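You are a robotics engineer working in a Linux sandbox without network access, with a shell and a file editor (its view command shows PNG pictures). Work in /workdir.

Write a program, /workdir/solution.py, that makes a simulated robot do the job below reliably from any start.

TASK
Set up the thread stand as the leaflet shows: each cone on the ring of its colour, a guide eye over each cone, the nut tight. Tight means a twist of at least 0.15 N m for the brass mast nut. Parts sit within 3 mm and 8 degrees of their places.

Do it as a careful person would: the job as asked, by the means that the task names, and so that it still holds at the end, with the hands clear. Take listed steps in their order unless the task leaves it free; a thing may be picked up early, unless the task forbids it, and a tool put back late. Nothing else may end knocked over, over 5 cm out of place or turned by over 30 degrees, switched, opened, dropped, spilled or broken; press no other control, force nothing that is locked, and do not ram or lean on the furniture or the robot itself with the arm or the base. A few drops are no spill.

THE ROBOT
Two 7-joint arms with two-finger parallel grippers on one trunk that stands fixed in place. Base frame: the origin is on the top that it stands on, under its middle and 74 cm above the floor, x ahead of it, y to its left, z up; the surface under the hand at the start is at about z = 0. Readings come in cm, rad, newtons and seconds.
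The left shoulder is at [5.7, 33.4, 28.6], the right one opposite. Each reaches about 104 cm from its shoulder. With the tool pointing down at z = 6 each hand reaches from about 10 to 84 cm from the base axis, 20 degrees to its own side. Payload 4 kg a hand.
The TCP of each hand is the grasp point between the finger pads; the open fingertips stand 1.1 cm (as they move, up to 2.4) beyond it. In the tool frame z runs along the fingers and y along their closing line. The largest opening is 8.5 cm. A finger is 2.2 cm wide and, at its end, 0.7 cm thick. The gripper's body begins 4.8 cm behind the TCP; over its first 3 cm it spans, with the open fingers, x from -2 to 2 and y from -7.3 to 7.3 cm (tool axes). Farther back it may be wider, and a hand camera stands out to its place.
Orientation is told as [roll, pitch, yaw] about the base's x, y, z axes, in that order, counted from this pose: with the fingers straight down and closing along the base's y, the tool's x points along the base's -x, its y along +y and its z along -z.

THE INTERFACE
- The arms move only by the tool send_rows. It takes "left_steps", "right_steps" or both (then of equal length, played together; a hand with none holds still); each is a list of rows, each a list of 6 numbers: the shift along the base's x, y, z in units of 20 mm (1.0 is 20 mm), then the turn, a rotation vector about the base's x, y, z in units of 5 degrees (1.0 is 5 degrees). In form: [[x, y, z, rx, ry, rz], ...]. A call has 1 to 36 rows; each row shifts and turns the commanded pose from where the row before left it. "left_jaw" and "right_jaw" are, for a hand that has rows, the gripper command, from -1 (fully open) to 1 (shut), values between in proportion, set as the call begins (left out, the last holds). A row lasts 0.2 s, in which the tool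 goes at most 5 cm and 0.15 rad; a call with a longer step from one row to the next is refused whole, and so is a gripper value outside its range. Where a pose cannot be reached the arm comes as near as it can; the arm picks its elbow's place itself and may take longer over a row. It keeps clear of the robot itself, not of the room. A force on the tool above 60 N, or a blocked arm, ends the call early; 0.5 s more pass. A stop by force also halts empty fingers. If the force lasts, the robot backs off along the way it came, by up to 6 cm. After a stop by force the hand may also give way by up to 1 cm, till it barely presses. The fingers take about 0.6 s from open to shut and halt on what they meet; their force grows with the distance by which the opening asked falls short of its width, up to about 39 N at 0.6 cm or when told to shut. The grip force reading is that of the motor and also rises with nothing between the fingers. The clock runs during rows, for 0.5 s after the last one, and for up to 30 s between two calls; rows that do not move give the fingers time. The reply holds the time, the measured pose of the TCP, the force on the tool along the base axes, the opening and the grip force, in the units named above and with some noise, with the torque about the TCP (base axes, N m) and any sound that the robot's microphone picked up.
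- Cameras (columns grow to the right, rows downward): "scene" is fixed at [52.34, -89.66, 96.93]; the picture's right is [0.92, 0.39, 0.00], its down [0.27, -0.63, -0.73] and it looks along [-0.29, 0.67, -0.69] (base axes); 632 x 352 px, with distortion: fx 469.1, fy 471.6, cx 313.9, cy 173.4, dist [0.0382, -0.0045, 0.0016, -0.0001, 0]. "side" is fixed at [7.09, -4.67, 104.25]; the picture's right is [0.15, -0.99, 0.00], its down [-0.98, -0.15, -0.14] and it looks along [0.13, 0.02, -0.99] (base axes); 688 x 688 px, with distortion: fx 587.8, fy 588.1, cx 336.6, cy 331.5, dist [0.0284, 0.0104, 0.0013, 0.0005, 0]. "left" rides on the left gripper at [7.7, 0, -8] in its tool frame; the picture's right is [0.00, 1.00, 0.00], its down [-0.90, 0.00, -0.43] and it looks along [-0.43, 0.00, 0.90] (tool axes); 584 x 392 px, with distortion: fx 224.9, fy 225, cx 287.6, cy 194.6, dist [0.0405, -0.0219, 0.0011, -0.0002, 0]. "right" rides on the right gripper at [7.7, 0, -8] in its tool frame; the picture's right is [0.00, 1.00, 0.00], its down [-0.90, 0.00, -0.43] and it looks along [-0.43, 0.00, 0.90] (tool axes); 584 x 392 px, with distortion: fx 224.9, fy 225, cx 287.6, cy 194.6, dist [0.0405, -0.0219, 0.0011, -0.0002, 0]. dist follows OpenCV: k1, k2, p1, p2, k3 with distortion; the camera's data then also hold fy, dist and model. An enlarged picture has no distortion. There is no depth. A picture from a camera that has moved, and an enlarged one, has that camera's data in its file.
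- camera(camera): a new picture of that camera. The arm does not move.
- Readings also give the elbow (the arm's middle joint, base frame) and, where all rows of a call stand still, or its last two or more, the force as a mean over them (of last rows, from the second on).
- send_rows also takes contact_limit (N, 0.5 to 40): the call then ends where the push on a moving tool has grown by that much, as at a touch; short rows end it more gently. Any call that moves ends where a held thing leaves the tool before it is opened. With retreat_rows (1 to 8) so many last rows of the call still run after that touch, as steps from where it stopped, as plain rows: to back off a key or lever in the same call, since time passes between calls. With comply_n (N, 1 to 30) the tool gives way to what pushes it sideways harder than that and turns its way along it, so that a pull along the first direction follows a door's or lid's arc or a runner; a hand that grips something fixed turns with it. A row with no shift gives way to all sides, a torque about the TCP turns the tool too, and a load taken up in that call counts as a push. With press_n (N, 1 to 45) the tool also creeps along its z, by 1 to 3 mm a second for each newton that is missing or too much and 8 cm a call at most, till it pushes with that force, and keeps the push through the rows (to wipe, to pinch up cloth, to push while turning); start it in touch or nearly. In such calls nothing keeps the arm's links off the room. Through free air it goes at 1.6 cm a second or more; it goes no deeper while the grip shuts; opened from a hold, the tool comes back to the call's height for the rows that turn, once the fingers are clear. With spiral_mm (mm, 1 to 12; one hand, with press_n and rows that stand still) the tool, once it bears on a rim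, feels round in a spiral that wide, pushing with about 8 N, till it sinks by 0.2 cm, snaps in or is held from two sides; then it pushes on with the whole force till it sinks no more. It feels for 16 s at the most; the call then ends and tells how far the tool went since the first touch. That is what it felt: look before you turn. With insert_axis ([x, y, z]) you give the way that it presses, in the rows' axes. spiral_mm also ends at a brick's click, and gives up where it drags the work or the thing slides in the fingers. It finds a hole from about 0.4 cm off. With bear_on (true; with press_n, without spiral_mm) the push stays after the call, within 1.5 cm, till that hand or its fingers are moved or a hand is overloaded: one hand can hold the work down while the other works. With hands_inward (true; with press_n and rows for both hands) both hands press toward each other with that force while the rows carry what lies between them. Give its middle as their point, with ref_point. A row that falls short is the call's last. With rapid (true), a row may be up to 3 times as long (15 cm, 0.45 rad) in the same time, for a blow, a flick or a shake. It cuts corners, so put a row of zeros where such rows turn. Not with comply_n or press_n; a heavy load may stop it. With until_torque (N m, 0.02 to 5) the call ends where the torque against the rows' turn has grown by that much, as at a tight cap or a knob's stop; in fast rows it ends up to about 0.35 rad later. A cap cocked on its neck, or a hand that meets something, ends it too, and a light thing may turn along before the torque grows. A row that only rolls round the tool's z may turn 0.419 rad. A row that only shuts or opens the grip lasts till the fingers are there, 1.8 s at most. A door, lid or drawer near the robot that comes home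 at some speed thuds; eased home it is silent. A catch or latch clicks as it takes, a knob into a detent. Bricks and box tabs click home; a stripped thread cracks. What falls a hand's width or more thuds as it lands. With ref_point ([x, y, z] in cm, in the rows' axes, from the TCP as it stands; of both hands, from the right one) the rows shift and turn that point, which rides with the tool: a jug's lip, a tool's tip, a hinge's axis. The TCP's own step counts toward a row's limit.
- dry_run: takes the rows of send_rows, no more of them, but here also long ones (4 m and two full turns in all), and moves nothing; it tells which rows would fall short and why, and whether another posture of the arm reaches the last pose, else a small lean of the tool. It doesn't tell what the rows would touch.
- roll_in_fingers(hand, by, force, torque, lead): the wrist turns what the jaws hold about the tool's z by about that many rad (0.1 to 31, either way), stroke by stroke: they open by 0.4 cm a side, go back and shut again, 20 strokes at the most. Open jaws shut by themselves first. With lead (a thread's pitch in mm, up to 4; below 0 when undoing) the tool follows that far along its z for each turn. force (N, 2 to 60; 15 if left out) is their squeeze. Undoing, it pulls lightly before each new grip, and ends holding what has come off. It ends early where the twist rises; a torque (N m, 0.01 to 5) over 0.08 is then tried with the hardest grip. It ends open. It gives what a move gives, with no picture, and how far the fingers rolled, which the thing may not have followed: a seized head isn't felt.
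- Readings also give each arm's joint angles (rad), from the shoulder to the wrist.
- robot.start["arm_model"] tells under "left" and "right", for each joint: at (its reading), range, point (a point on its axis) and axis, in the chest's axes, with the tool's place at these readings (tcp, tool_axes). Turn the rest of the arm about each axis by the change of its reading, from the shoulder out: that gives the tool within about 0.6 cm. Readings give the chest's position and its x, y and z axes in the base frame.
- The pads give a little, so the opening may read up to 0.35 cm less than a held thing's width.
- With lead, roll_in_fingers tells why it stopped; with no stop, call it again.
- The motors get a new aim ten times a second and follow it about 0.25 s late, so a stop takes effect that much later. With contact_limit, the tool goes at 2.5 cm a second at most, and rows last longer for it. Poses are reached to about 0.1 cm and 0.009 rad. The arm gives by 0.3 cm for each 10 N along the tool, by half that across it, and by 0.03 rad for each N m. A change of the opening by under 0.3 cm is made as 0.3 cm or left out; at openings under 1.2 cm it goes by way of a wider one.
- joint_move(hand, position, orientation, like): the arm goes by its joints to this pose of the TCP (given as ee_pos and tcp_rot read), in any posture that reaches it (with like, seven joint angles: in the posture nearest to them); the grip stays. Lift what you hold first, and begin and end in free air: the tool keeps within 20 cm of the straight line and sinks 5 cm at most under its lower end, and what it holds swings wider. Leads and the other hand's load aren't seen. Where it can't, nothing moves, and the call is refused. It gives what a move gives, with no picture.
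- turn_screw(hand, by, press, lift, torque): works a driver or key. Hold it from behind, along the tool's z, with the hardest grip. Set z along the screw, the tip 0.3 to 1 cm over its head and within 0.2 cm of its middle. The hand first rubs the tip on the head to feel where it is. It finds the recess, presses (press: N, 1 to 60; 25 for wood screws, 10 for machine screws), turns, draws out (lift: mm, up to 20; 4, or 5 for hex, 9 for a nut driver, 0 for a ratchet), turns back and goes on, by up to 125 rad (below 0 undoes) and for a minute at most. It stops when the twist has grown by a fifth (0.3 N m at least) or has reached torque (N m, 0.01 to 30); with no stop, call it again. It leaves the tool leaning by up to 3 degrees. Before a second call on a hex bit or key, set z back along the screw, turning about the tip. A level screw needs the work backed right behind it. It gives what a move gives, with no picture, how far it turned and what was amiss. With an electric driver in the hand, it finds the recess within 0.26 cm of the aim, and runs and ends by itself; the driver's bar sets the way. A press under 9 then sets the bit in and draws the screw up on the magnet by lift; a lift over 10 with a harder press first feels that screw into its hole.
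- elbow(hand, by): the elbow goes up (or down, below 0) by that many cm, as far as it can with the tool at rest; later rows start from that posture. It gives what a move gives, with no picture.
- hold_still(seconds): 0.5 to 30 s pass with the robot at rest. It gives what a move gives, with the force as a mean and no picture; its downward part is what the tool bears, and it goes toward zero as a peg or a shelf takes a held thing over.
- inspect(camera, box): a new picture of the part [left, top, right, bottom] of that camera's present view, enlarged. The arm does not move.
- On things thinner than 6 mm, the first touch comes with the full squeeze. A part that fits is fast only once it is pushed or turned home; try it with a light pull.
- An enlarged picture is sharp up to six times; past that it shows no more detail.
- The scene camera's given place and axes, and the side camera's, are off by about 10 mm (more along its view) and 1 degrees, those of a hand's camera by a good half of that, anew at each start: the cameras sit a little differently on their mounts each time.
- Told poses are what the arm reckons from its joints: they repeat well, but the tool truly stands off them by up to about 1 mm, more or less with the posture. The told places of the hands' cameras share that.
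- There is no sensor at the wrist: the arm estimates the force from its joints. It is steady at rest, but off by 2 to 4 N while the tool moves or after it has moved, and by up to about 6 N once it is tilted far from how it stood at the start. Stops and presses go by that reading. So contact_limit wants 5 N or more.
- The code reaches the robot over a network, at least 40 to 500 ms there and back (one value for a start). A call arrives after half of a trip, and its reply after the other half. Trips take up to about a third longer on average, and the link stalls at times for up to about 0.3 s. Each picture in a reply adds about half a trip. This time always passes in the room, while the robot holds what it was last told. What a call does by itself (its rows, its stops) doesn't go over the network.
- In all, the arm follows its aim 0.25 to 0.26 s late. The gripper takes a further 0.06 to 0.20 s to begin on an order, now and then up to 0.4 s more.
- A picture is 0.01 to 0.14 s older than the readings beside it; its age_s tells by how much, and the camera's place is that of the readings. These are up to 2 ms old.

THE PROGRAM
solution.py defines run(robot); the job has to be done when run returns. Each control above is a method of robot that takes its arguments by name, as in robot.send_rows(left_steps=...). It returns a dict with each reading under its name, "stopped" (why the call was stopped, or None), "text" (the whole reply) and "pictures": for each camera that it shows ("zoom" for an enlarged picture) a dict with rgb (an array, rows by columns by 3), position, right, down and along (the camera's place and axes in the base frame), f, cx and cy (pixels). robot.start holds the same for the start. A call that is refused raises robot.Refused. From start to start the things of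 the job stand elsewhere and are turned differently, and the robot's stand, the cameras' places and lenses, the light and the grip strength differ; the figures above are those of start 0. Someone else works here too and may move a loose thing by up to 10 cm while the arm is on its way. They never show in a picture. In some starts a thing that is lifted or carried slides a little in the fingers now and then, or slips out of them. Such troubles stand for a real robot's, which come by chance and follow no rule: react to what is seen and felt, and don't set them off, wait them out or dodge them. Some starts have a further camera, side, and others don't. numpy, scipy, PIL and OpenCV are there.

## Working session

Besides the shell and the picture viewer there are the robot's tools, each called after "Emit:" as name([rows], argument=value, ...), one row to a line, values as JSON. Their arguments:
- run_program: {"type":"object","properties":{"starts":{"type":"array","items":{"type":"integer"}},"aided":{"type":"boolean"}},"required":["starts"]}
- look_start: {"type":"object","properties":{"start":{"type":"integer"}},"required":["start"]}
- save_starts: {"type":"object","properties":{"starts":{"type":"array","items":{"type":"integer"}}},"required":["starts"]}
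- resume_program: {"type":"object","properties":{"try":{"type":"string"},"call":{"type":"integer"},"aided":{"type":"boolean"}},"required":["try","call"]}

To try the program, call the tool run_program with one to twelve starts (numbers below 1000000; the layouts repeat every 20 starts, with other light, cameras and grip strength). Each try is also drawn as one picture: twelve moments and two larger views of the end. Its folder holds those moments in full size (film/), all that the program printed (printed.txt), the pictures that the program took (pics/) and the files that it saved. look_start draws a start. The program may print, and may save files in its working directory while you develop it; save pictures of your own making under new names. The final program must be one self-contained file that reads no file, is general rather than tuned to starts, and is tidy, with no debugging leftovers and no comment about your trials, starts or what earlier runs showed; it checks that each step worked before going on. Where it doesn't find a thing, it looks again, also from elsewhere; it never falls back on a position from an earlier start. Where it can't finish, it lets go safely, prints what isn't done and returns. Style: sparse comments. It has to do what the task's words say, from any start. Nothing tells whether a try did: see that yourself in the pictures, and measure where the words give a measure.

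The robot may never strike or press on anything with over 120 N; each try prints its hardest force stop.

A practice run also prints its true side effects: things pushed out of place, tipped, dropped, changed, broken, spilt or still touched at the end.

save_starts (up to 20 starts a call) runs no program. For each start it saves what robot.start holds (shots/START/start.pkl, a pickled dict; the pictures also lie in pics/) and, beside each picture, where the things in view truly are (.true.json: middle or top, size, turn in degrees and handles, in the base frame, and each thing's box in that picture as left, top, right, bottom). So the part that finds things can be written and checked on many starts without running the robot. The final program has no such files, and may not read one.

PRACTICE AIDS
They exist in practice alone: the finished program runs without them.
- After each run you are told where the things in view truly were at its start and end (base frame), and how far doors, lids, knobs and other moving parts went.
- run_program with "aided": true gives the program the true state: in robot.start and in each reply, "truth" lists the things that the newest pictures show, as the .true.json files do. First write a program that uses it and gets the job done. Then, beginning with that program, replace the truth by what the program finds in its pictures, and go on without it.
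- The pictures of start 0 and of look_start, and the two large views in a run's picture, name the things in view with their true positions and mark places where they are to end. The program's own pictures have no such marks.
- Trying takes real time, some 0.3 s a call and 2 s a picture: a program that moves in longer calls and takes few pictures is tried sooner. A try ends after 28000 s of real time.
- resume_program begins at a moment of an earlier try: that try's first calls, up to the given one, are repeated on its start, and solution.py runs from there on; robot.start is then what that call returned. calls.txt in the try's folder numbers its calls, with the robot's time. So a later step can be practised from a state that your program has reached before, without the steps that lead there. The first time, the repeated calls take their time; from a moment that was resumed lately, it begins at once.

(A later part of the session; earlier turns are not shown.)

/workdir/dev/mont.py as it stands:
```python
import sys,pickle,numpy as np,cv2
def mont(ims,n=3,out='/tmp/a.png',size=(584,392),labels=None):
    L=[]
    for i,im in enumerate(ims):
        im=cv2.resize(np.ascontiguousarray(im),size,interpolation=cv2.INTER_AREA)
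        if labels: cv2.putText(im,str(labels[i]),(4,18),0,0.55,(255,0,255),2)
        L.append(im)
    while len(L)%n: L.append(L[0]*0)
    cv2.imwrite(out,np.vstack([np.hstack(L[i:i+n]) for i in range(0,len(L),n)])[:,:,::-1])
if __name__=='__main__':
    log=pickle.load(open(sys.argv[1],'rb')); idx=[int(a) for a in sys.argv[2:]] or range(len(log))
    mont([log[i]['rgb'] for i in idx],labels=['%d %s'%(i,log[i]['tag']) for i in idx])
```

```bash
cd /workdir; cat dev/src/g_scene.py
```

```text
# Knowing where things are

SAFE_HEIGHT = 13.5
YAWS = np.arange(48) * 2 * np.pi / 48
TILES = [[x, y, x + 219, y + 147] for x, y in product((0, 182, 365), (0, 105))]
LOOKOUTS = [[(31, 18, 42, 0, 0), (25, 19, 36, 0, 0.28)],
            [(36, 52, 42, 0.8, 0), (44, 6, 42, 0, 0.2), (8, 14, 36, -1.5, 0.2), (16, 62, 42, 1.5, 0.1), (52, 34, 42, 0, 0.3)]]
CALIBRATION_VIEWS = [(0.7, (1, 9, 33)), (2.1, (-13, -9, 36)), (3.5, (-12, 9, 32)), (4.9, (1, -9, 34))]
LEAST_MATCH = {"base": 0.55, "block": 0.55, "cone": 0.5, "mast": 0.6}


class Scene:
    """What is known of the table, and the ways to look at it."""

    def __init__(self, robot):
        self.rig = Rig(robot)
        self.arms = [Arm(self.rig, name) for name in HANDS]
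        self.things, self.leaflets, self.resting = [], [], set()
        self.base = None

    def obstacles(self, arm=None, without=(), above=0.0):
        posts = [post for thing in self.things if thing not in without for post in thing.posts() if post[4] > above]
        balls = [ball for other in self.arms if arm and other is not arm for ball in other.balls()]
        return Obstacles(ROBOT_POSTS + posts, balls, self.leaflets)

    def cover(self, arm, thing):
        """What may hide the thing from the arm's camera."""
        around = self.obstacles(without=[thing], above=thing.place[2] + 0.1)
        balls = hand_balls(arm.opening)
        return Obstacles(around.posts, np.c_[arm.place + balls[:, :3] @ arm.axes.T, balls[:, 3]], [])

    def go_to_any(self, arm, poses, margin=2.0):
        """Take the first of the poses that is clear and in reach."""
        poses, obstacles = np.array(poses, float), self.obstacles(arm)
        fit = arm.can_take(poses) & (obstacles.clearance(poses, 8.5) > margin)
        return any(arm.travel(pose, obstacles, floor=SAFE_HEIGHT + 2.5) for pose in poses[fit][:5])

    def rest(self, arm):
        if arm not in self.resting:
            polar = [(radius, arm.side * np.radians(bearing), 42, twist, 0) for bearing in (55, 35, 80, 110, 15, 130, -10)
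                     for radius, twist in product((30, 22), (np.clip(arm.to_polar(arm.pose)[3], 1.0, 4.5), 2.6))]
            if not self.go_to_any(arm, arm.from_polar(polar), 8.0):
                raise Trouble(f"the {arm.name} arm has no way out")
            self.resting.add(arm)

    def use(self, arm):
        self.rest(next(other for other in self.arms if other is not arm))
        self.resting.discard(arm)
        if self.base and not arm.calibrated and apart(arm.shoulder, self.base.place) < 68:
            self.calibrate(arm)

    def calibrate(self, arm):
        """Fit the camera's true place on the hand to pictures of the base from four sides."""
        views, edges = [], []
        bearing = np.arctan2(*(self.base.place - arm.shoulder)[1::-1])
        for twist, offset in sorted(CALIBRATION_VIEWS, reverse=bool(arm.to_polar(arm.pose)[3] > 2.8)):
            yaws = bearing + arm.side * (twist + np.array([0, 0.3, -0.3]))
            poses = [arm.camera_pose(self.base.place + turn_matrix(yaw * UP) @ (offset * np.array([1, mirror, 1])) + rise * UP, yaw)
                     for rise in (0, 7) for mirror in (1, -1) for yaw in yaws]
            if self.go_to_any(arm, poses):
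                span = 2.0 if views else 5.0
                view = arm.look_at(circle(self.base.place + DISC_TOP * UP, DISC_RADIUS), span)
                cover = self.cover(arm, self.base)
                frame = fit_outline([view], OUTLINES["base"], Frame(self.base.place, self.base.axes),
                                    [span, span, 0, 0, 0, span / 20], [1, 1, 1.5, 0.02, 0.02, 0.1], cover)
                if frame.match > LEAST_MATCH["base"]:
                    views.append(view)
                    edges.append(find_edges(view, visible_rows(view, OUTLINES["base"], frame, cover), frame, 3))
                    self.base.place, self.base.yaw = frame.place * [1, 1, 0], frame.yaw
        if len(views) < 2:
            raise Trouble("the base was not seen well enough to set the camera by")
        frame, arm.mount, spread = fit_mount(views, edges, Frame(self.base.place, self.base.axes))
        dbg("  mount", arm.name, arm.mount[:3], arm.mount[3:] * 1000, len(views), "spread %.2f" % spread, TRUE(self.base, frame))
        if spread > 0.6:
            raise Trouble("the pictures of the base do not agree")
        self.base.place, self.base.yaw = frame.place, frame.yaw
        arm.calibrated = True

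    def fit(self, arm, thing, span, rise=0.0):
        """Where the thing stands, within `span` cm of where it is thought to, or None."""
        frame, outline = Frame(thing.place, thing.axes), OUTLINES[thing.kind]
        period = KINDS[thing.kind].period
        view = arm.look_at(frame.points(outline[:, :3]), span + 0.5)
        turn = min(period / 2, 0.25 * span if thing.kind == "base" else period)
        rise = rise if arm.calibrated else 1.5
        frame = fit_outline([view], outline, frame, [span, span, 0.3 * (rise > 0.25), 0, 0, turn],
                            [1, 1, rise, 0, 0, 0.1 * (period > 0)], self.cover(arm, thing))
        dbg("  fit", thing.kind, thing.colour, frame.place, "yaw %.3f match %.2f" % (frame.yaw, frame.match), TRUE(thing, frame))
        if thing.kind == "cone" and cone_colour(view, frame.place + KINDS["cone"].height * UP)[0] != thing.colour:
            return None
        return frame if frame.match > LEAST_MATCH.get(thing.kind, 0.62) else None

    def measure(self, arm, thing, span):
        frame = self.fit(arm, thing, span)
        if frame:
            thing.place, thing.yaw = np.r_[frame.place[:2], thing.place[2]], frame.yaw
        return frame is not None

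    def is_new(self, found, camera):
        room = Obstacles(ROBOT_POSTS, [], self.leaflets)
        if room.gap(np.linspace(found.place + KINDS[found.kind].height * UP, camera, 30)).min() < -1.2:
            return False
        return all(apart(found.place, thing.place) > 0.8 * max(KINDS[thing.kind].radius, KINDS[found.kind].radius) + 1
                   for thing in self.things)

    def scan(self, arm, kinds):
        """Add the things of these kinds that the arm's camera shows from where it is."""
        views = [arm.picture(box) for box in ([None] if "base" in kinds else TILES)]
        found = [thing for view in views for kind in kinds for thing in FINDERS[kind](view)]
        refuted = []
        for thing in sorted(found, key=lambda thing: (-KINDS[thing.kind].height, -thing.score)):
            doubts = sum(other.kind == thing.kind and apart(other.place, thing.place) < 1 for other in refuted)
            if not doubts and self.is_new(thing, views[0].place):
                (self.things if self.measure(arm, thing, 0.8) else refuted).append(thing)

    def search(self, missing, near):
        """Look from one place after another until `missing()` names no more kinds."""
        for lookouts, arm in product(LOOKOUTS, sorted(self.arms, key=lambda arm: apart(arm.shoulder, near))):
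            for x, y, z, yaw, lean in lookouts:
                kinds = missing()
                if not kinds:
                    return
                self.use(arm)
                poses = [(x - back, arm.side * y, z, arm.side * (yaw + turn), lean) for back in (0, 6) for turn in (0, 0.6, 1.2)]
                dbg("lookout", arm.name, x, y, kinds)
                if self.go_to_any(arm, poses, 4.0):
                    self.scan(arm, kinds)

    def find_base(self):
        """Find the base, anew if it has been moved, and take along what stands on it."""
        old, near = self.base, self.base.place if self.base else np.array([26.0, 0, 0])
        riders = [thing for thing in self.things if old and thing is not old and apart(thing.place, old.place) < PIN_CIRCLE + 1]
        self.things = [thing for thing in self.things if thing is not old and thing not in riders]
        self.base = None
        self.search(lambda: [] if self.all_of("base") else ["base"], near)
        self.base = next(iter(self.all_of("base")), old)
        self.things += riders + [old] * (old is not None and self.base is old)
        if self.base is old:
            raise Trouble("the base was not found")
        if old:
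            self.base.yaw = old.yaw + wrap(self.base.yaw - old.yaw, THIRD)
            for thing in riders:
                thing.place = self.base.place + self.base.axes @ old.axes.T @ (thing.place - old.place)
                thing.yaw += self.base.yaw - old.yaw

    def all_of(self, kind):
        return [thing for thing in self.things if thing.kind == kind]

    def find_leaflets(self, near):
        views = [View(self.rig.call("camera", camera=name)["pictures"][name]) for name in self.rig.robot.start["pictures"]]
        leaflet, score = find_leaflet(views, near)
        dbg("leaflet", np.array(leaflet), "%.2f" % score, TRUE_LEAFLET(leaflet))
        if score > 0.8:
            self.leaflets = [leaflet] + [other for other in self.leaflets if apart(other, leaflet) > LEAFLET_WIDTH / 2]
```

```bash
cd /workdir; cat dev/src/h_job.py dev/src/y_dbg.py
```

```text
# The job

LEANS = np.radians([0, 8, 15, 22, 29])
SPARE_OPENING = 1.6
TOUCH = 7.0
NUT_TORQUE, NUT_LEAD = 0.22, 1.0


@dataclass(eq=False)
class Step:
    """A part, the kind of thing that takes it, its seat in that thing's frame, and how far it slides on."""
    kind: str
    host: str
    seat: np.ndarray
    entry: float
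    colour: str = ""
    part: Thing = None

    def __str__(self):
        return f"{self.colour} {self.kind}".strip()


def grip_poses(kind, place, yaws, lean):
    """Poses in which the fingertips hold an upright part; a leaning hand takes it nearer to their lower corner."""
    part, offset = KINDS[kind], 0.6 * min(lean / 0.25, 1)
    poses = np.zeros((len(yaws), 5))
    poses[:, 3], poses[:, 4] = yaws, lean
    tips = place + (part.tips + (1.1 - offset) * np.sin(lean)) * UP
    poses[:, :3] = tips - tool_axes(poses) @ [-offset, 0, finger_reach(part.width)]
    return poses


def raised(poses, by):
    return poses + by * np.eye(5)[2]


def lift_from(kind, place):
    """How far the hand goes up from a grip at this place for the fingers to clear the part, and the part all else."""
    return max(SAFE_HEIGHT - place[2], KINDS[kind].height - KINDS[kind].tips + 2.5)


def load_balls(kind, below):
    """Balls about the TCP that fill a part whose foot hangs `below` under it."""
    ring = circle([0, 0, 0.5 - below], KINDS[kind].radius, 10)
    core = np.linspace([0, 0, 1.2 - below], [0, 0, 0], 6)
    return np.vstack([np.c_[ring, np.full(10, 0.5)], np.c_[core, np.full(6, 1.2)]])


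class Job(Scene):
    def __init__(self, robot):
        super().__init__(robot)
        self.steps = [Step("washer", "base", pin + DISC_TOP * UP, 4.0) for pin in PINS]
        self.steps += [Step("holder", "base", pin + 2.2 * UP, 3.2) for pin in PINS]
        self.steps += [Step("cone", "base", pin + 2.2 * UP, 3.4) for pin in PINS]
        self.steps += [Step("mast", "base", SOCKET_FLOOR * UP, SOCKET_TOP - SOCKET_FLOOR),
                       Step("guide", "mast", MAST_SHOULDER * UP, MAST_LENGTH - MAST_SHOULDER),
                       Step("nut", "guide", (MAST_LENGTH - MAST_SHOULDER - 0.15) * UP, 0.15)]
        self.tight = False
        self.held = None
        self.blocked = set()

    # Taking stock

    def loose(self, kind, colour=""):
        fitted = [step.part for step in self.steps]
        return [thing for thing in self.all_of(kind) if thing not in fitted and colour in ("", thing.colour)]

    def missing(self):
        wanted = [(step.kind, step.colour) for step in self.steps if not step.part]
        short = {kind for kind, colour in wanted if len(self.loose(kind, colour)) < wanted.count((kind, colour))}
        return sorted("block" if kind == "mast" else kind for kind in short)

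    def scan(self, arm, kinds):
        super().scan(arm, kinds if "base" in kinds else sorted({*kinds, "cone"}))
        if not self.all_of("mast"):
            self.things += [Thing("mast", block.place + MAST_FOOT_IN_BLOCK * UP) for block in self.all_of("block")[:1]]

    def get_ready(self):
        bases = [base for picture in self.rig.robot.start["pictures"].values() for base in find_bases(View(picture))]
        self.things = sorted(bases, key=lambda base: -base.score)[:1]
        self.base = next(iter(self.things), None)
        self.find_leaflets(self.base.place if self.base else np.array([22.0, 0, 0]))
        if not self.base:
            self.find_base()
        arm = min(self.arms, key=lambda arm: apart(arm.shoulder, self.base.place))
        self.use(arm)
        view = arm.look_at(circle(self.base.place, DISC_RADIUS), 1.0)
        colours = [ring_colour(view, self.base.place + self.base.axes @ pin + DISC_TOP * UP) for pin in PINS]
        dbg("rings", colours)
        if sorted(colours) != sorted(RING_COLOURS):
            raise Trouble("the rings' colours could not be told")
        for step, colour in zip((step for step in self.steps if step.kind == "cone"), colours):
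            step.colour = colour
        self.search(self.missing, self.base.place)
        self.find_leaflets(self.base.place)

    def host_of(self, step):
        return self.base if step.host == "base" else next(other.part for other in self.steps if other.kind == step.host)

    def seat_of(self, step):
        host = self.host_of(step)
        return Thing(step.kind, host.place + host.axes @ step.seat, self.base.yaw, step.colour)

    # Planning

    def stance_costs(self, arm, thing, lean, without=()):
        """For each of YAWS past the thing's own, the cost of holding it where it stands."""
        poses = grip_poses(thing.kind, thing.place, thing.yaw + YAWS, lean)
        lift = lift_from(thing.kind, thing.place)
        column = np.concatenate([raised(poses, rise) for rise in (0, 1.5, 3.5, lift / 2, lift)])
        obstacles = self.obstacles(without=[thing, *without], above=thing.place[2] + 0.1)
        gap = obstacles.clearance(column, KINDS[thing.kind].width + SPARE_OPENING).reshape(5, -1).min(0)
        reach = arm.reach_margin(column).reshape(5, -1).min(0)
        twist = arm.to_polar(poses)[:, 3]
        costs = 4 * np.maximum(1.5 - gap, 0) + 0.3 * np.maximum(4 - gap, 0) + np.maximum(3 - reach, 0) + 3 * ((twist - 2.85) / 2.7) ** 4
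        return np.where((gap > 0.1) & (reach > 0) & arm.can_take(poses), costs, np.inf)

    def transfers(self, thing, seat, leans=LEANS):
        """Ways (cost, arm, lean, yaw) to pick the thing up so that it can be put at the seat, the best first."""
        period = KINDS[thing.kind].period or YAWS[1]
        turns = YAWS[:, None] - YAWS
        pairs = np.where(np.abs(wrap(turns, period)) < 0.01, 0, np.inf)
        if thing.kind == "mast":
            pairs[np.abs(wrap(YAWS, SIXTH)) > 0.01] = np.inf
        ways = []
        for arm, lean in product(self.arms, leans):
            picks = self.stance_costs(arm, thing, lean)
            if np.isfinite(picks).any() and (arm, lean, *seat.place.round()) not in self.blocked:
                twists = [arm.to_polar(grip_poses(end.kind, end.place, end.yaw + YAWS, lean))[:, 3] for end in (thing, seat)]
                costs = pairs + self.stance_costs(arm, seat, lean, [thing]) + 0.3 * np.abs(twists[0][:, None] - twists[1])
                costs = costs.min(1) + picks + 9 * lean + 1.5 * (arm in self.resting)
                costs += 0.2 * np.abs(twists[0] - arm.to_polar(arm.pose)[3])
                ways += [(costs[k], arm, lean, thing.yaw + YAWS[k]) for k in best_apart(costs, 3)]
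        return sorted(ways, key=lambda way: way[0])

    def free_spots(self, thing):
        """Places on the table round the base with room for the thing, the roomiest first."""
        spots = np.vstack([circle(self.base.place, radius, 24) for radius in (15, 19, 23)])
        gaps = self.obstacles(without=[thing]).gap(spots + 0.3 * UP) - KINDS[thing.kind].radius
        order = np.argsort(-np.minimum(gaps, 6), kind="stable")
        return [Thing(thing.kind, spots[k], thing.yaw, thing.colour) for k in order if gaps[k] > 1.5 and spots[k, 0] > 10]

    # Handling

    def look_down_on(self, arm, thing, load=(), yaws=YAWS, lean=0.0):
        """Bring the camera straight over a tall thing."""
        camera = thing.place + (KINDS[thing.kind].height + 16.5) * UP
        poses = np.array([arm.camera_pose(camera, yaw, lean) for yaw in yaws])
        obstacles = self.obstacles(arm, [self.held])
        turning = np.abs(arm.to_polar(poses)[:, 3] - arm.to_polar(arm.pose)[3])
        costs = np.where(arm.can_take(poses) & (obstacles.clearance(poses, arm.opening, load) > 1.5), turning, np.inf)
        return any(arm.travel(poses[k], obstacles, load, floor=poses[k, 2]) for k in best_apart(costs, 3))

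    def lose(self, thing):
        self.things = [other for other in self.things if other is not thing and (thing.kind, other.kind) != ("mast", "block")]
        raise Trouble(f"the {thing.kind} is not where it was")

    def pick(self, thing, ways):
        """Take the thing in the first of the ways that the arm can go; gives that arm."""
        kind = KINDS[thing.kind]
        lift = lift_from(thing.kind, thing.place)
        for _, arm, lean, yaw in ways[:6]:
            self.use(arm)
            grip = grip_poses(thing.kind, thing.place, [yaw], lean)[0]
            dbg("pick", thing.kind, thing.place, arm.name, np.degrees([lean, yaw]), "cost %.1f" % _)
            if arm.travel(raised(grip, lift), self.obstacles(arm), floor=SAFE_HEIGHT + 2.5,
                          then=raised(grip, np.linspace(lift, 0, 4)[:, None]), opening=kind.width + SPARE_OPENING):
                break
        else:
            raise Trouble(f"no arm gets to the {thing.kind}")
        planned = thing.place
        for rise, span in ((min(lift, kind.height - kind.tips + 1.5), 1.5), (0, 0.5)):
            if thing.kind != "mast" and not self.measure(arm, thing, span):
                self.lose(thing)
            if apart(thing.place, planned) > 1.0:
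                raise Trouble(f"the {thing.kind} has been moved")
            grip = grip_poses(thing.kind, thing.place, [yaw], lean)[0]
            if rise:
                arm.slide(raised(grip, lift))
            if not arm.slide(raised(grip, rise), contact_limit=TOUCH):
                raise Trouble(f"the hand met something on its way to the {thing.kind}")
        arm.set_jaws(kind.width - kind.squeeze)
        self.held, self.lean = thing, lean
        self.hold = Frame((thing.place - arm.place) @ arm.axes, arm.axes.T @ turn_matrix((thing.yaw if kind.period == THIRD else yaw) * UP))
        dbg("  gripped", arm.opening, arm.read("grasp_force"))
        if not kind.width - 0.8 < arm.opening < kind.width + 0.5:
            raise Trouble(f"the {thing.kind} is not between the fingers")
        arm.shift_to(grip[2] + 3.5, 0.9)
        arm.shift_to(grip[2] + lift)
        self.check_hold(arm)
        return arm

    def cover(self, arm, thing):
        if self.held:
            self.held.place = self.held_frame(arm).place
        return super().cover(arm, thing)

    def held_frame(self, arm):
        return Frame(arm.place + arm.axes @ self.hold.place, arm.axes @ self.hold.axes)

    def check_hold(self, arm):
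        self.held.place = self.held_frame(arm).place
        if arm.opening < KINDS[self.held.kind].width - 0.8:
            thing, self.held = self.held, None
            self.things.remove(thing)
            DROP(self, arm, thing)
            raise Trouble(f"the {thing.kind} slipped out of the fingers")

    def measure_hold(self, arm):
        """See how the part sits in the fingers now."""
        self.check_hold(arm)
        thing, guess = self.held, self.held_frame(arm)
        kind, outline = KINDS[thing.kind], OUTLINES["held mast" if thing.kind == "mast" else thing.kind]
        if thing.kind == "washer":
            outline = outline * np.where(np.isin(np.arange(11), (1, 4)), min((arm.opening + 0.1) / kind.width, 1), 1)
        if thing.kind == "mast":
            views = [arm.look_at(guess.points(np.array([[0, 0, z]])), margin) for z, margin in ((1.0, 2.5), (MAST_LENGTH - 1, 2.0))]
        else:
            views = [arm.look_at(guess.points(outline[:, :3]), 0.8)]
        keyed = kind.period == THIRD
        for span in ([0.3, 0.2, 0, 0, 0.04 * (kind.tips > 3), 0.03 * keyed], [0.8, 0.3, 0.8, 0, 0.2, 0.1 * keyed]):
            frame = fit_outline(views, outline, guess, span, [0.3, 0.3, 0.15, 0.01, 0.03, 0.05 * keyed],
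                                self.cover(arm, thing), kind.tips + 0.4)
            dbg("  hold", thing.kind, (frame.place - guess.place) @ guess.axes, turn_between(guess.axes, frame.axes) @ guess.axes * 1000, "match %.2f" % frame.match, TRUE(thing, frame))
            if frame.match > LEAST_MATCH.get(thing.kind, 0.62):
                self.hold = Frame((frame.place - arm.place) @ arm.axes, arm.axes.T @ frame.axes)
                return True
        return False

    def pose_for(self, arm, seat, yaw=None):
        """The hand's pose that stands the held part upright at the seat, turned as near to `yaw` as it may be."""
        pose = np.r_[0, 0, 0, arm.pose[3] if yaw is None else yaw, 0]
        pose[4] = np.arctan2(self.hold.axes[0, 2], -self.hold.axes[2, 2])
        period = KINDS[seat.kind].period
        if period:
            pose[3] += wrap(seat.yaw - Frame(pose[:3], tool_axes(pose) @ self.hold.axes).yaw, period)
        pose[:3] = seat.place - tool_axes(pose) @ self.hold.place
        return pose

    def carry(self, arm, seat, lean):
        """Bring the held part over the seat."""
        thing, lift = self.held, lift_from(seat.kind, seat.place)
        costs = self.stance_costs(arm, seat, lean, [thing])
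        poses = np.array([self.pose_for(arm, seat, seat.yaw + yaw) for yaw in YAWS])
        costs = costs[np.round((poses[:, 3] - seat.yaw) / YAWS[1]).astype(int) % len(YAWS)]
        costs += 0.3 * np.abs(arm.to_polar(poses)[:, 3] - arm.to_polar(arm.pose)[3]) + np.abs(poses[:, 3] - seat.yaw - YAWS)
        below = poses[0, 2] - seat.place[2]
        for k in best_apart(costs, 4):
            arrived = arm.travel(raised(poses[k], lift), self.obstacles(arm, [thing]), load_balls(seat.kind, below),
                                 floor=SAFE_HEIGHT + below, then=raised(poses[k], np.linspace(lift, 0, 4)[:, None]))
            self.check_hold(arm)
            if arrived:
                return True
        self.blocked.add((arm, lean, *seat.place.round()))
        return False

    def let_go(self, arm):
        """Open the fingers where the part stands and go straight up."""
        thing, self.held = self.held, None
        thing.place = self.held_frame(arm).place
        arm.set_jaws(arm.opening + 1.2)
        arm.shift_to(arm.pose[2] + lift_from(thing.kind, thing.place))

    def put_aside(self, arm, lean, spots):
        """Stand the held part on the table at the first of the spots that the arm gets to."""
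        thing = self.held
        spot = next((spot for spot in spots[:8] if self.carry(arm, spot, lean)), None)
        if not spot:
            raise Trouble(f"there is no place to put the {thing.kind} down")
        self.measure_hold(arm)
        pose = self.pose_for(arm, spot)
        arm.slide(raised(pose, 5), contact_limit=TOUCH)
        arm.slide(raised(pose, -0.03), 0.4, contact_limit=TOUCH)
        self.check_hold(arm)
        self.let_go(arm)
        thing.place, thing.yaw = spot.place, spot.yaw

    def sight_seat(self, arm, step):
        """The seat as the camera of the carrying hand sees it."""
        host = self.host_of(step)
        frame = self.fit(arm, host, 0.5, 0.2 * (step.host == "base")) or self.fit(arm, host, 2.5, 0.2)
        if not frame:
            return None
        host.place, host.yaw = np.r_[frame.place[:2], host.place[2]], frame.yaw
        return Thing(step.kind, frame.points(step.seat[None])[0], frame.yaw, step.colour)

    def insert(self, arm, step):
        """Put the held part on its seat; it hangs over it."""
        if step.host != "base":
            hover = arm.pose
            self.look_down_on(arm, self.host_of(Step("", "mast", UP, 0)), load_balls(step.kind, 4), [hover[3]], hover[4])
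        seat = self.sight_seat(arm, step)
        if not seat:
            raise Trouble(f"the {step.host} is not where it was")
        self.measure_hold(arm)
        pose = self.pose_for(arm, seat)
        arm.slide(np.r_[pose[:2], arm.pose[2], pose[3:]])
        arm.slide(raised(pose, step.entry + 1.0), contact_limit=TOUCH)
        self.check_hold(arm)
        if step.host == "base":
            seat = self.sight_seat(arm, step) or seat
        self.measure_hold(arm)
        pose = self.pose_for(arm, seat)
        arm.slide(raised(pose, step.entry + 0.4), 0.3)
        arm.slide(raised(pose, -0.3), 0.25, contact_limit=TOUCH)
        self.check_hold(arm)
        short = self.held_frame(arm).place[2] - seat.place[2]
        dbg("  inserted: short %.2f" % short, "F", arm.read("contact_force"))
        PEEK(self, arm, "seated")
        return seat, short

    def fit_part(self, step):
        if not self.loose(step.kind, step.colour):
            self.search(self.missing, self.base.place)
        if not self.loose(step.kind, step.colour):
            raise Trouble(f"no {step} was found")
        seat, leans = self.seat_of(step), LEANS[:1] if step.kind == "nut" else LEANS
        if step.kind == "mast":
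            thing = self.loose("mast")[0]
            arm = min(self.arms, key=lambda arm: apart(arm.shoulder, thing.place) + 15 * (arm in self.resting))
            self.use(arm)
            if not (self.look_down_on(arm, thing) and self.measure(arm, thing, 1.2)):
                self.lose(thing)
        options = [(thing, self.transfers(thing, seat, leans)) for thing in self.loose(step.kind, step.colour)]
        thing, ways = min(options, key=lambda option: option[1][0][0] if option[1] else np.inf)
        if not ways:
            for spot in self.free_spots(thing)[:20]:
                ways = self.transfers(thing, spot) if self.transfers(spot, seat, leans) else []
                if ways:
                    break
            arm = self.pick(thing, ways)
            self.put_aside(arm, self.lean, [spot])
            return
        arm = self.pick(thing, ways)
        if not self.carry(arm, seat, self.lean):
            self.put_aside(arm, self.lean, self.free_spots(thing))
            return
        seat, short = self.insert(arm, step)
        if step.kind == "nut":
            self.screw(arm)
        self.let_go(arm)
        thing.yaw = seat.yaw
        frame = self.fit(arm, thing, 0.5, 0.3)
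        step.part = thing

    def screw(self, arm):
        for _ in range(5):
            reply = self.rig.call("roll_in_fingers", hand=arm.name, by=31, force=20, torque=NUT_TORQUE, lead=NUT_LEAD)
            dbg("  roll", reply["text"])
            arm.resync()
            PEEK(self, arm, "rolled")
            if "twist" in (reply["stopped"] or ""):
                break


def best_apart(costs, most):
    """Indices of the lowest finite costs, no two of them close together round the circle."""
    picks = []
    for k in np.argsort(costs):
        if np.isfinite(costs[k]) and len(picks) < most and all(abs(wrap(k - other, len(costs))) > 3 for other in picks):
            picks.append(k)
    return picks


def run(robot):
    job = Job(SPY(robot))
    try:
        RESTORE(job) or job.get_ready()
        for step in job.steps:
            for _ in range(3):
                if not step.part:
                    STATE(job, step)
                    job.fit_part(step)
        for arm in job.arms:
            job.rest(arm)
    except Trouble as trouble:
        print("Not done:", trouble)


import pickle, time, builtins, traceback
_LOG = open("dbg.txt", "w")
_ST = dict(truth=[], n=0, calls=0, t0=time.time())
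def dbg(*a):
    builtins.print(*[np.array2string(np.asarray(x, float), precision=2, suppress_small=True, separator=",", max_line_width=999).replace(" ", "") if isinstance(x, np.ndarray) else x for x in a], file=_LOG, flush=True)
KEEP = True
def FEAT(*a): pass
def SPY(robot):
    class Rec:
        Refused = robot.Refused; start = robot.start
        def __getattr__(s, k):
            def f(**kw):
                _ST["calls"] += 1
                r = getattr(robot, k)(**kw)
                if r.get("truth") and r.get("pictures"): _ST["truth"] = r["truth"]
                _ST["last"] = r
                return r
            return f
    _ST["truth"] = _ST["first"] = robot.start.get("truth") or []
    return Rec()
_NAMES = {'washer': 'felt washer', 'holder': 'cone holder', 'cone': 'thread cone', 'guide': 'thread guide', 'nut': 'brass mast nut', 'block': 'mast block', 'base': 'stand base', 'mast': 'stand mast'}
def TRUE(thing, frame):
    tag = "#%d c%d" % (_ST["n"], _ST["calls"])
    ts = [t for t in _ST["truth"] if t["name"].endswith(_NAMES[thing.kind])]
    if not ts: return tag
    mid = frame.points(np.array([[0, 0, {"base": 2.7}.get(thing.kind, KINDS[thing.kind].height / 2)]]))[0]
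    t = min(ts, key=lambda t: np.linalg.norm(mid - t["centre"]))
    return tag + " true-err " + str(np.round(mid - t["centre"], 2).tolist()) + (" %.1f" % np.degrees(wrap(frame.yaw - np.radians(t["yaw"] + 90), KINDS[thing.kind].period)) if KINDS[thing.kind].period else "")
def TRUE_LEAFLET(l):
    ts = [t for t in _ST["first"] + _ST["truth"] if t["name"] == "leaflet"]
    if not ts: return ""
    t = min(ts, key=lambda t: apart(t["centre"], l)); yaw = np.radians(t["yaw"] + 90); c = np.array(t["centre"]) - 9.65 * heading(yaw)
    return "true-err " + str(np.round(np.array(l) - [c[0], c[1], yaw], 2).tolist())
def SHOW(views, visible, fitted, edges):
    _ST["n"] += 1
    pickle.dump(dict(views=[dict({k: x for k, x in vars(v).items() if k != "rgb"}, png=cv2.imencode(".png", v.rgb.round().astype(np.uint8))[1]) for v in views], place=fitted.place, axes=fitted.axes, rows=visible, match=fitted.match), open("fit%03d.pkl" % _ST["n"], "wb")) if KEEP else None
    for i, (v, rows, (pts, px, n)) in enumerate(zip(views, visible, edges)):
        im = v.rgb.clip(0, 255).astype(np.uint8).copy()
        for u in v.project(fitted.points(rows[:, :3])): cv2.circle(im, tuple(np.round(u * 16).astype(int)), 18, (0, 120, 255), -1, cv2.LINE_AA, 4)
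        uv = v.project(fitted.points(pts))
        for u, r in zip(uv, ((uv - px) * n).sum(1)): cv2.circle(im, tuple(np.round(u * 16).astype(int)), 20, (0, 255, 0) if abs(r) < 1.2 else (255, 0, 0), -1, cv2.LINE_AA, 4)
        cv2.imwrite("fit%03d%s.jpg" % (_ST["n"], "ab"[i]), im[:, :, ::-1])
def PEEK(job, arm, tag):
    _ST["n"] += 1
    v = arm.look_at(arm.place + 2 * arm.axes[:, 2], 5)
    cv2.imwrite("fit%03da.jpg" % _ST["n"], v.rgb.clip(0, 255).astype(np.uint8)[:, :, ::-1])
    dbg("  peek", tag, "#%d c%d" % (_ST["n"], _ST["calls"]), [(t["name"][-6:], t["centre"], t["yaw"]) for t in _ST["truth"] if apart(t["centre"], arm.place) < 3])
def DROP(job, arm, thing):
    dbg("DROP", thing.kind, arm.place, _ST["last"]["text"][-300:])
    arm.picture()

_SAVED = None
def _plain(t): return None if t is None else dict(vars(t))
def STATE(job, step):
    dbg("STEP", str(step), job.rig.readings["t"], "c%d" % _ST["calls"], "real %.0f" % (time.time() - _ST["t0"]))
    idx = lambda t: job.things.index(t) if t in job.things else None
    pickle.dump(dict(things=[_plain(t) for t in job.things], base=idx(job.base), parts=[(idx(s.part), s.colour) for s in job.steps], leaflets=job.leaflets, calls=_ST["calls"],
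                     arms=[(a.mount, a.calibrated, a.aim, a.aim_axes, a in job.resting, {k: v for k, v in a.lens.items() if k != "rgb"}) for a in job.arms]), open("state%d.pkl" % _ST["calls"], "wb"))
def RESTORE(job):
    if not _SAVED: return False
    import base64
    d = pickle.loads(base64.b64decode(_SAVED))
    job.things = [Thing(**t) for t in d["things"]]; job.base = job.things[d["base"]]; job.leaflets = d["leaflets"]; _ST["calls"] = d["calls"]
    for s, (i, c) in zip(job.steps, d["parts"]): s.part, s.colour = None if i is None else job.things[i], c
    for a, (m, c, aim, ax, r, lens) in zip(job.arms, d["arms"]):
        a.mount, a.calibrated, a.aim, a.aim_axes, a.lens = m, c, aim, ax, dict(lens, rgb=np.zeros((392, 584, 3)))
        if r: job.resting.add(a)
    return True
```

```bash
cd /workdir; cat dev/show.py dev/data.py; ls runs/012_start0 | head -30; cat runs/012_start0/printed.txt
```

```text
import sys,glob,cv2; sys.path.insert(0,'/workdir/dev')
from mont import mont
d=sorted(glob.glob('/workdir/runs/'+sys.argv[1]+'*'))[0]
fs=[f for n in sys.argv[2:] for f in sorted(glob.glob(d+'/fit%03d?.jpg'%int(n)))]
mont([cv2.imread(f)[:,:,::-1] for f in fs],labels=[f[-8:-4] for f in fs],n=min(len(fs),4 if len(fs)>9 else 3),size=(438,294) if len(fs)>9 else (584,392))
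import glob,pickle,cv2,numpy as np,sys,os
sys.path.insert(0,os.path.dirname(__file__))
np.set_printoptions(suppress=True,precision=2,linewidth=170)
def src(*parts):
    ns={'__name__':'builtins'}
    fs=sorted(glob.glob('/workdir/dev/src/*.py'))
    code=''.join(open(f).read() for f in fs if not os.path.basename(f).startswith(('y_','z_')))
    exec(compile(code,'/tmp/all.py','exec'),ns); open('/tmp/all.py','w').write(code)
    ns['dbg']=lambda *a:None; ns['WALL']=lambda p:99
    return ns
def surveys():
    for f in sorted(glob.glob('/workdir/runs/00[67]_*/log.pkl')):
        d=pickle.load(open(f,'rb'))
        for e in d['log']: e['pic']['rgb']=cv2.imdecode(e['pic']['rgb'],1)
        yield f.split('/')[-2],d
def load_fit(S,run,n):
    d=pickle.load(open(glob.glob('/workdir/runs/%s*/fit%03d.pkl'%(run,n))[0],'rb')); vs=[]
    for w in d['views']:
        v=S['View'].__new__(S['View']); vars(v).update(w); v.rgb=cv2.imdecode(w['png'],1).astype(np.float32); vs.append(v)
    return vs,S['Frame'](d['place'],d['axes'],d['match']),d['rows']
def overlay(v,fr,rows,gain=1):
    im=(v.rgb*gain).clip(0,255).astype(np.uint8).copy()
    for u in v.project(fr.points(rows[:,:3])): cv2.circle(im,tuple(np.round(u*16).astype(int)),14,(255,0,255),-1,cv2.LINE_AA,4)
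    return im
calls.txt
dbg.txt
film
film.png
fit001.pkl
fit001a.jpg
fit002.pkl
fit002a.jpg
fit003.pkl
fit003a.jpg
fit004.pkl
fit004a.jpg
fit005.pkl
fit005a.jpg
fit006.pkl
fit006a.jpg
fit007.pkl
fit007a.jpg
fit008.pkl
fit008a.jpg
fit009.pkl
fit009a.jpg
fit010.pkl
fit010a.jpg
fit011.pkl
fit011a.jpg
fit012.pkl
fit012a.jpg
fit013.pkl
fit013a.jpg
```

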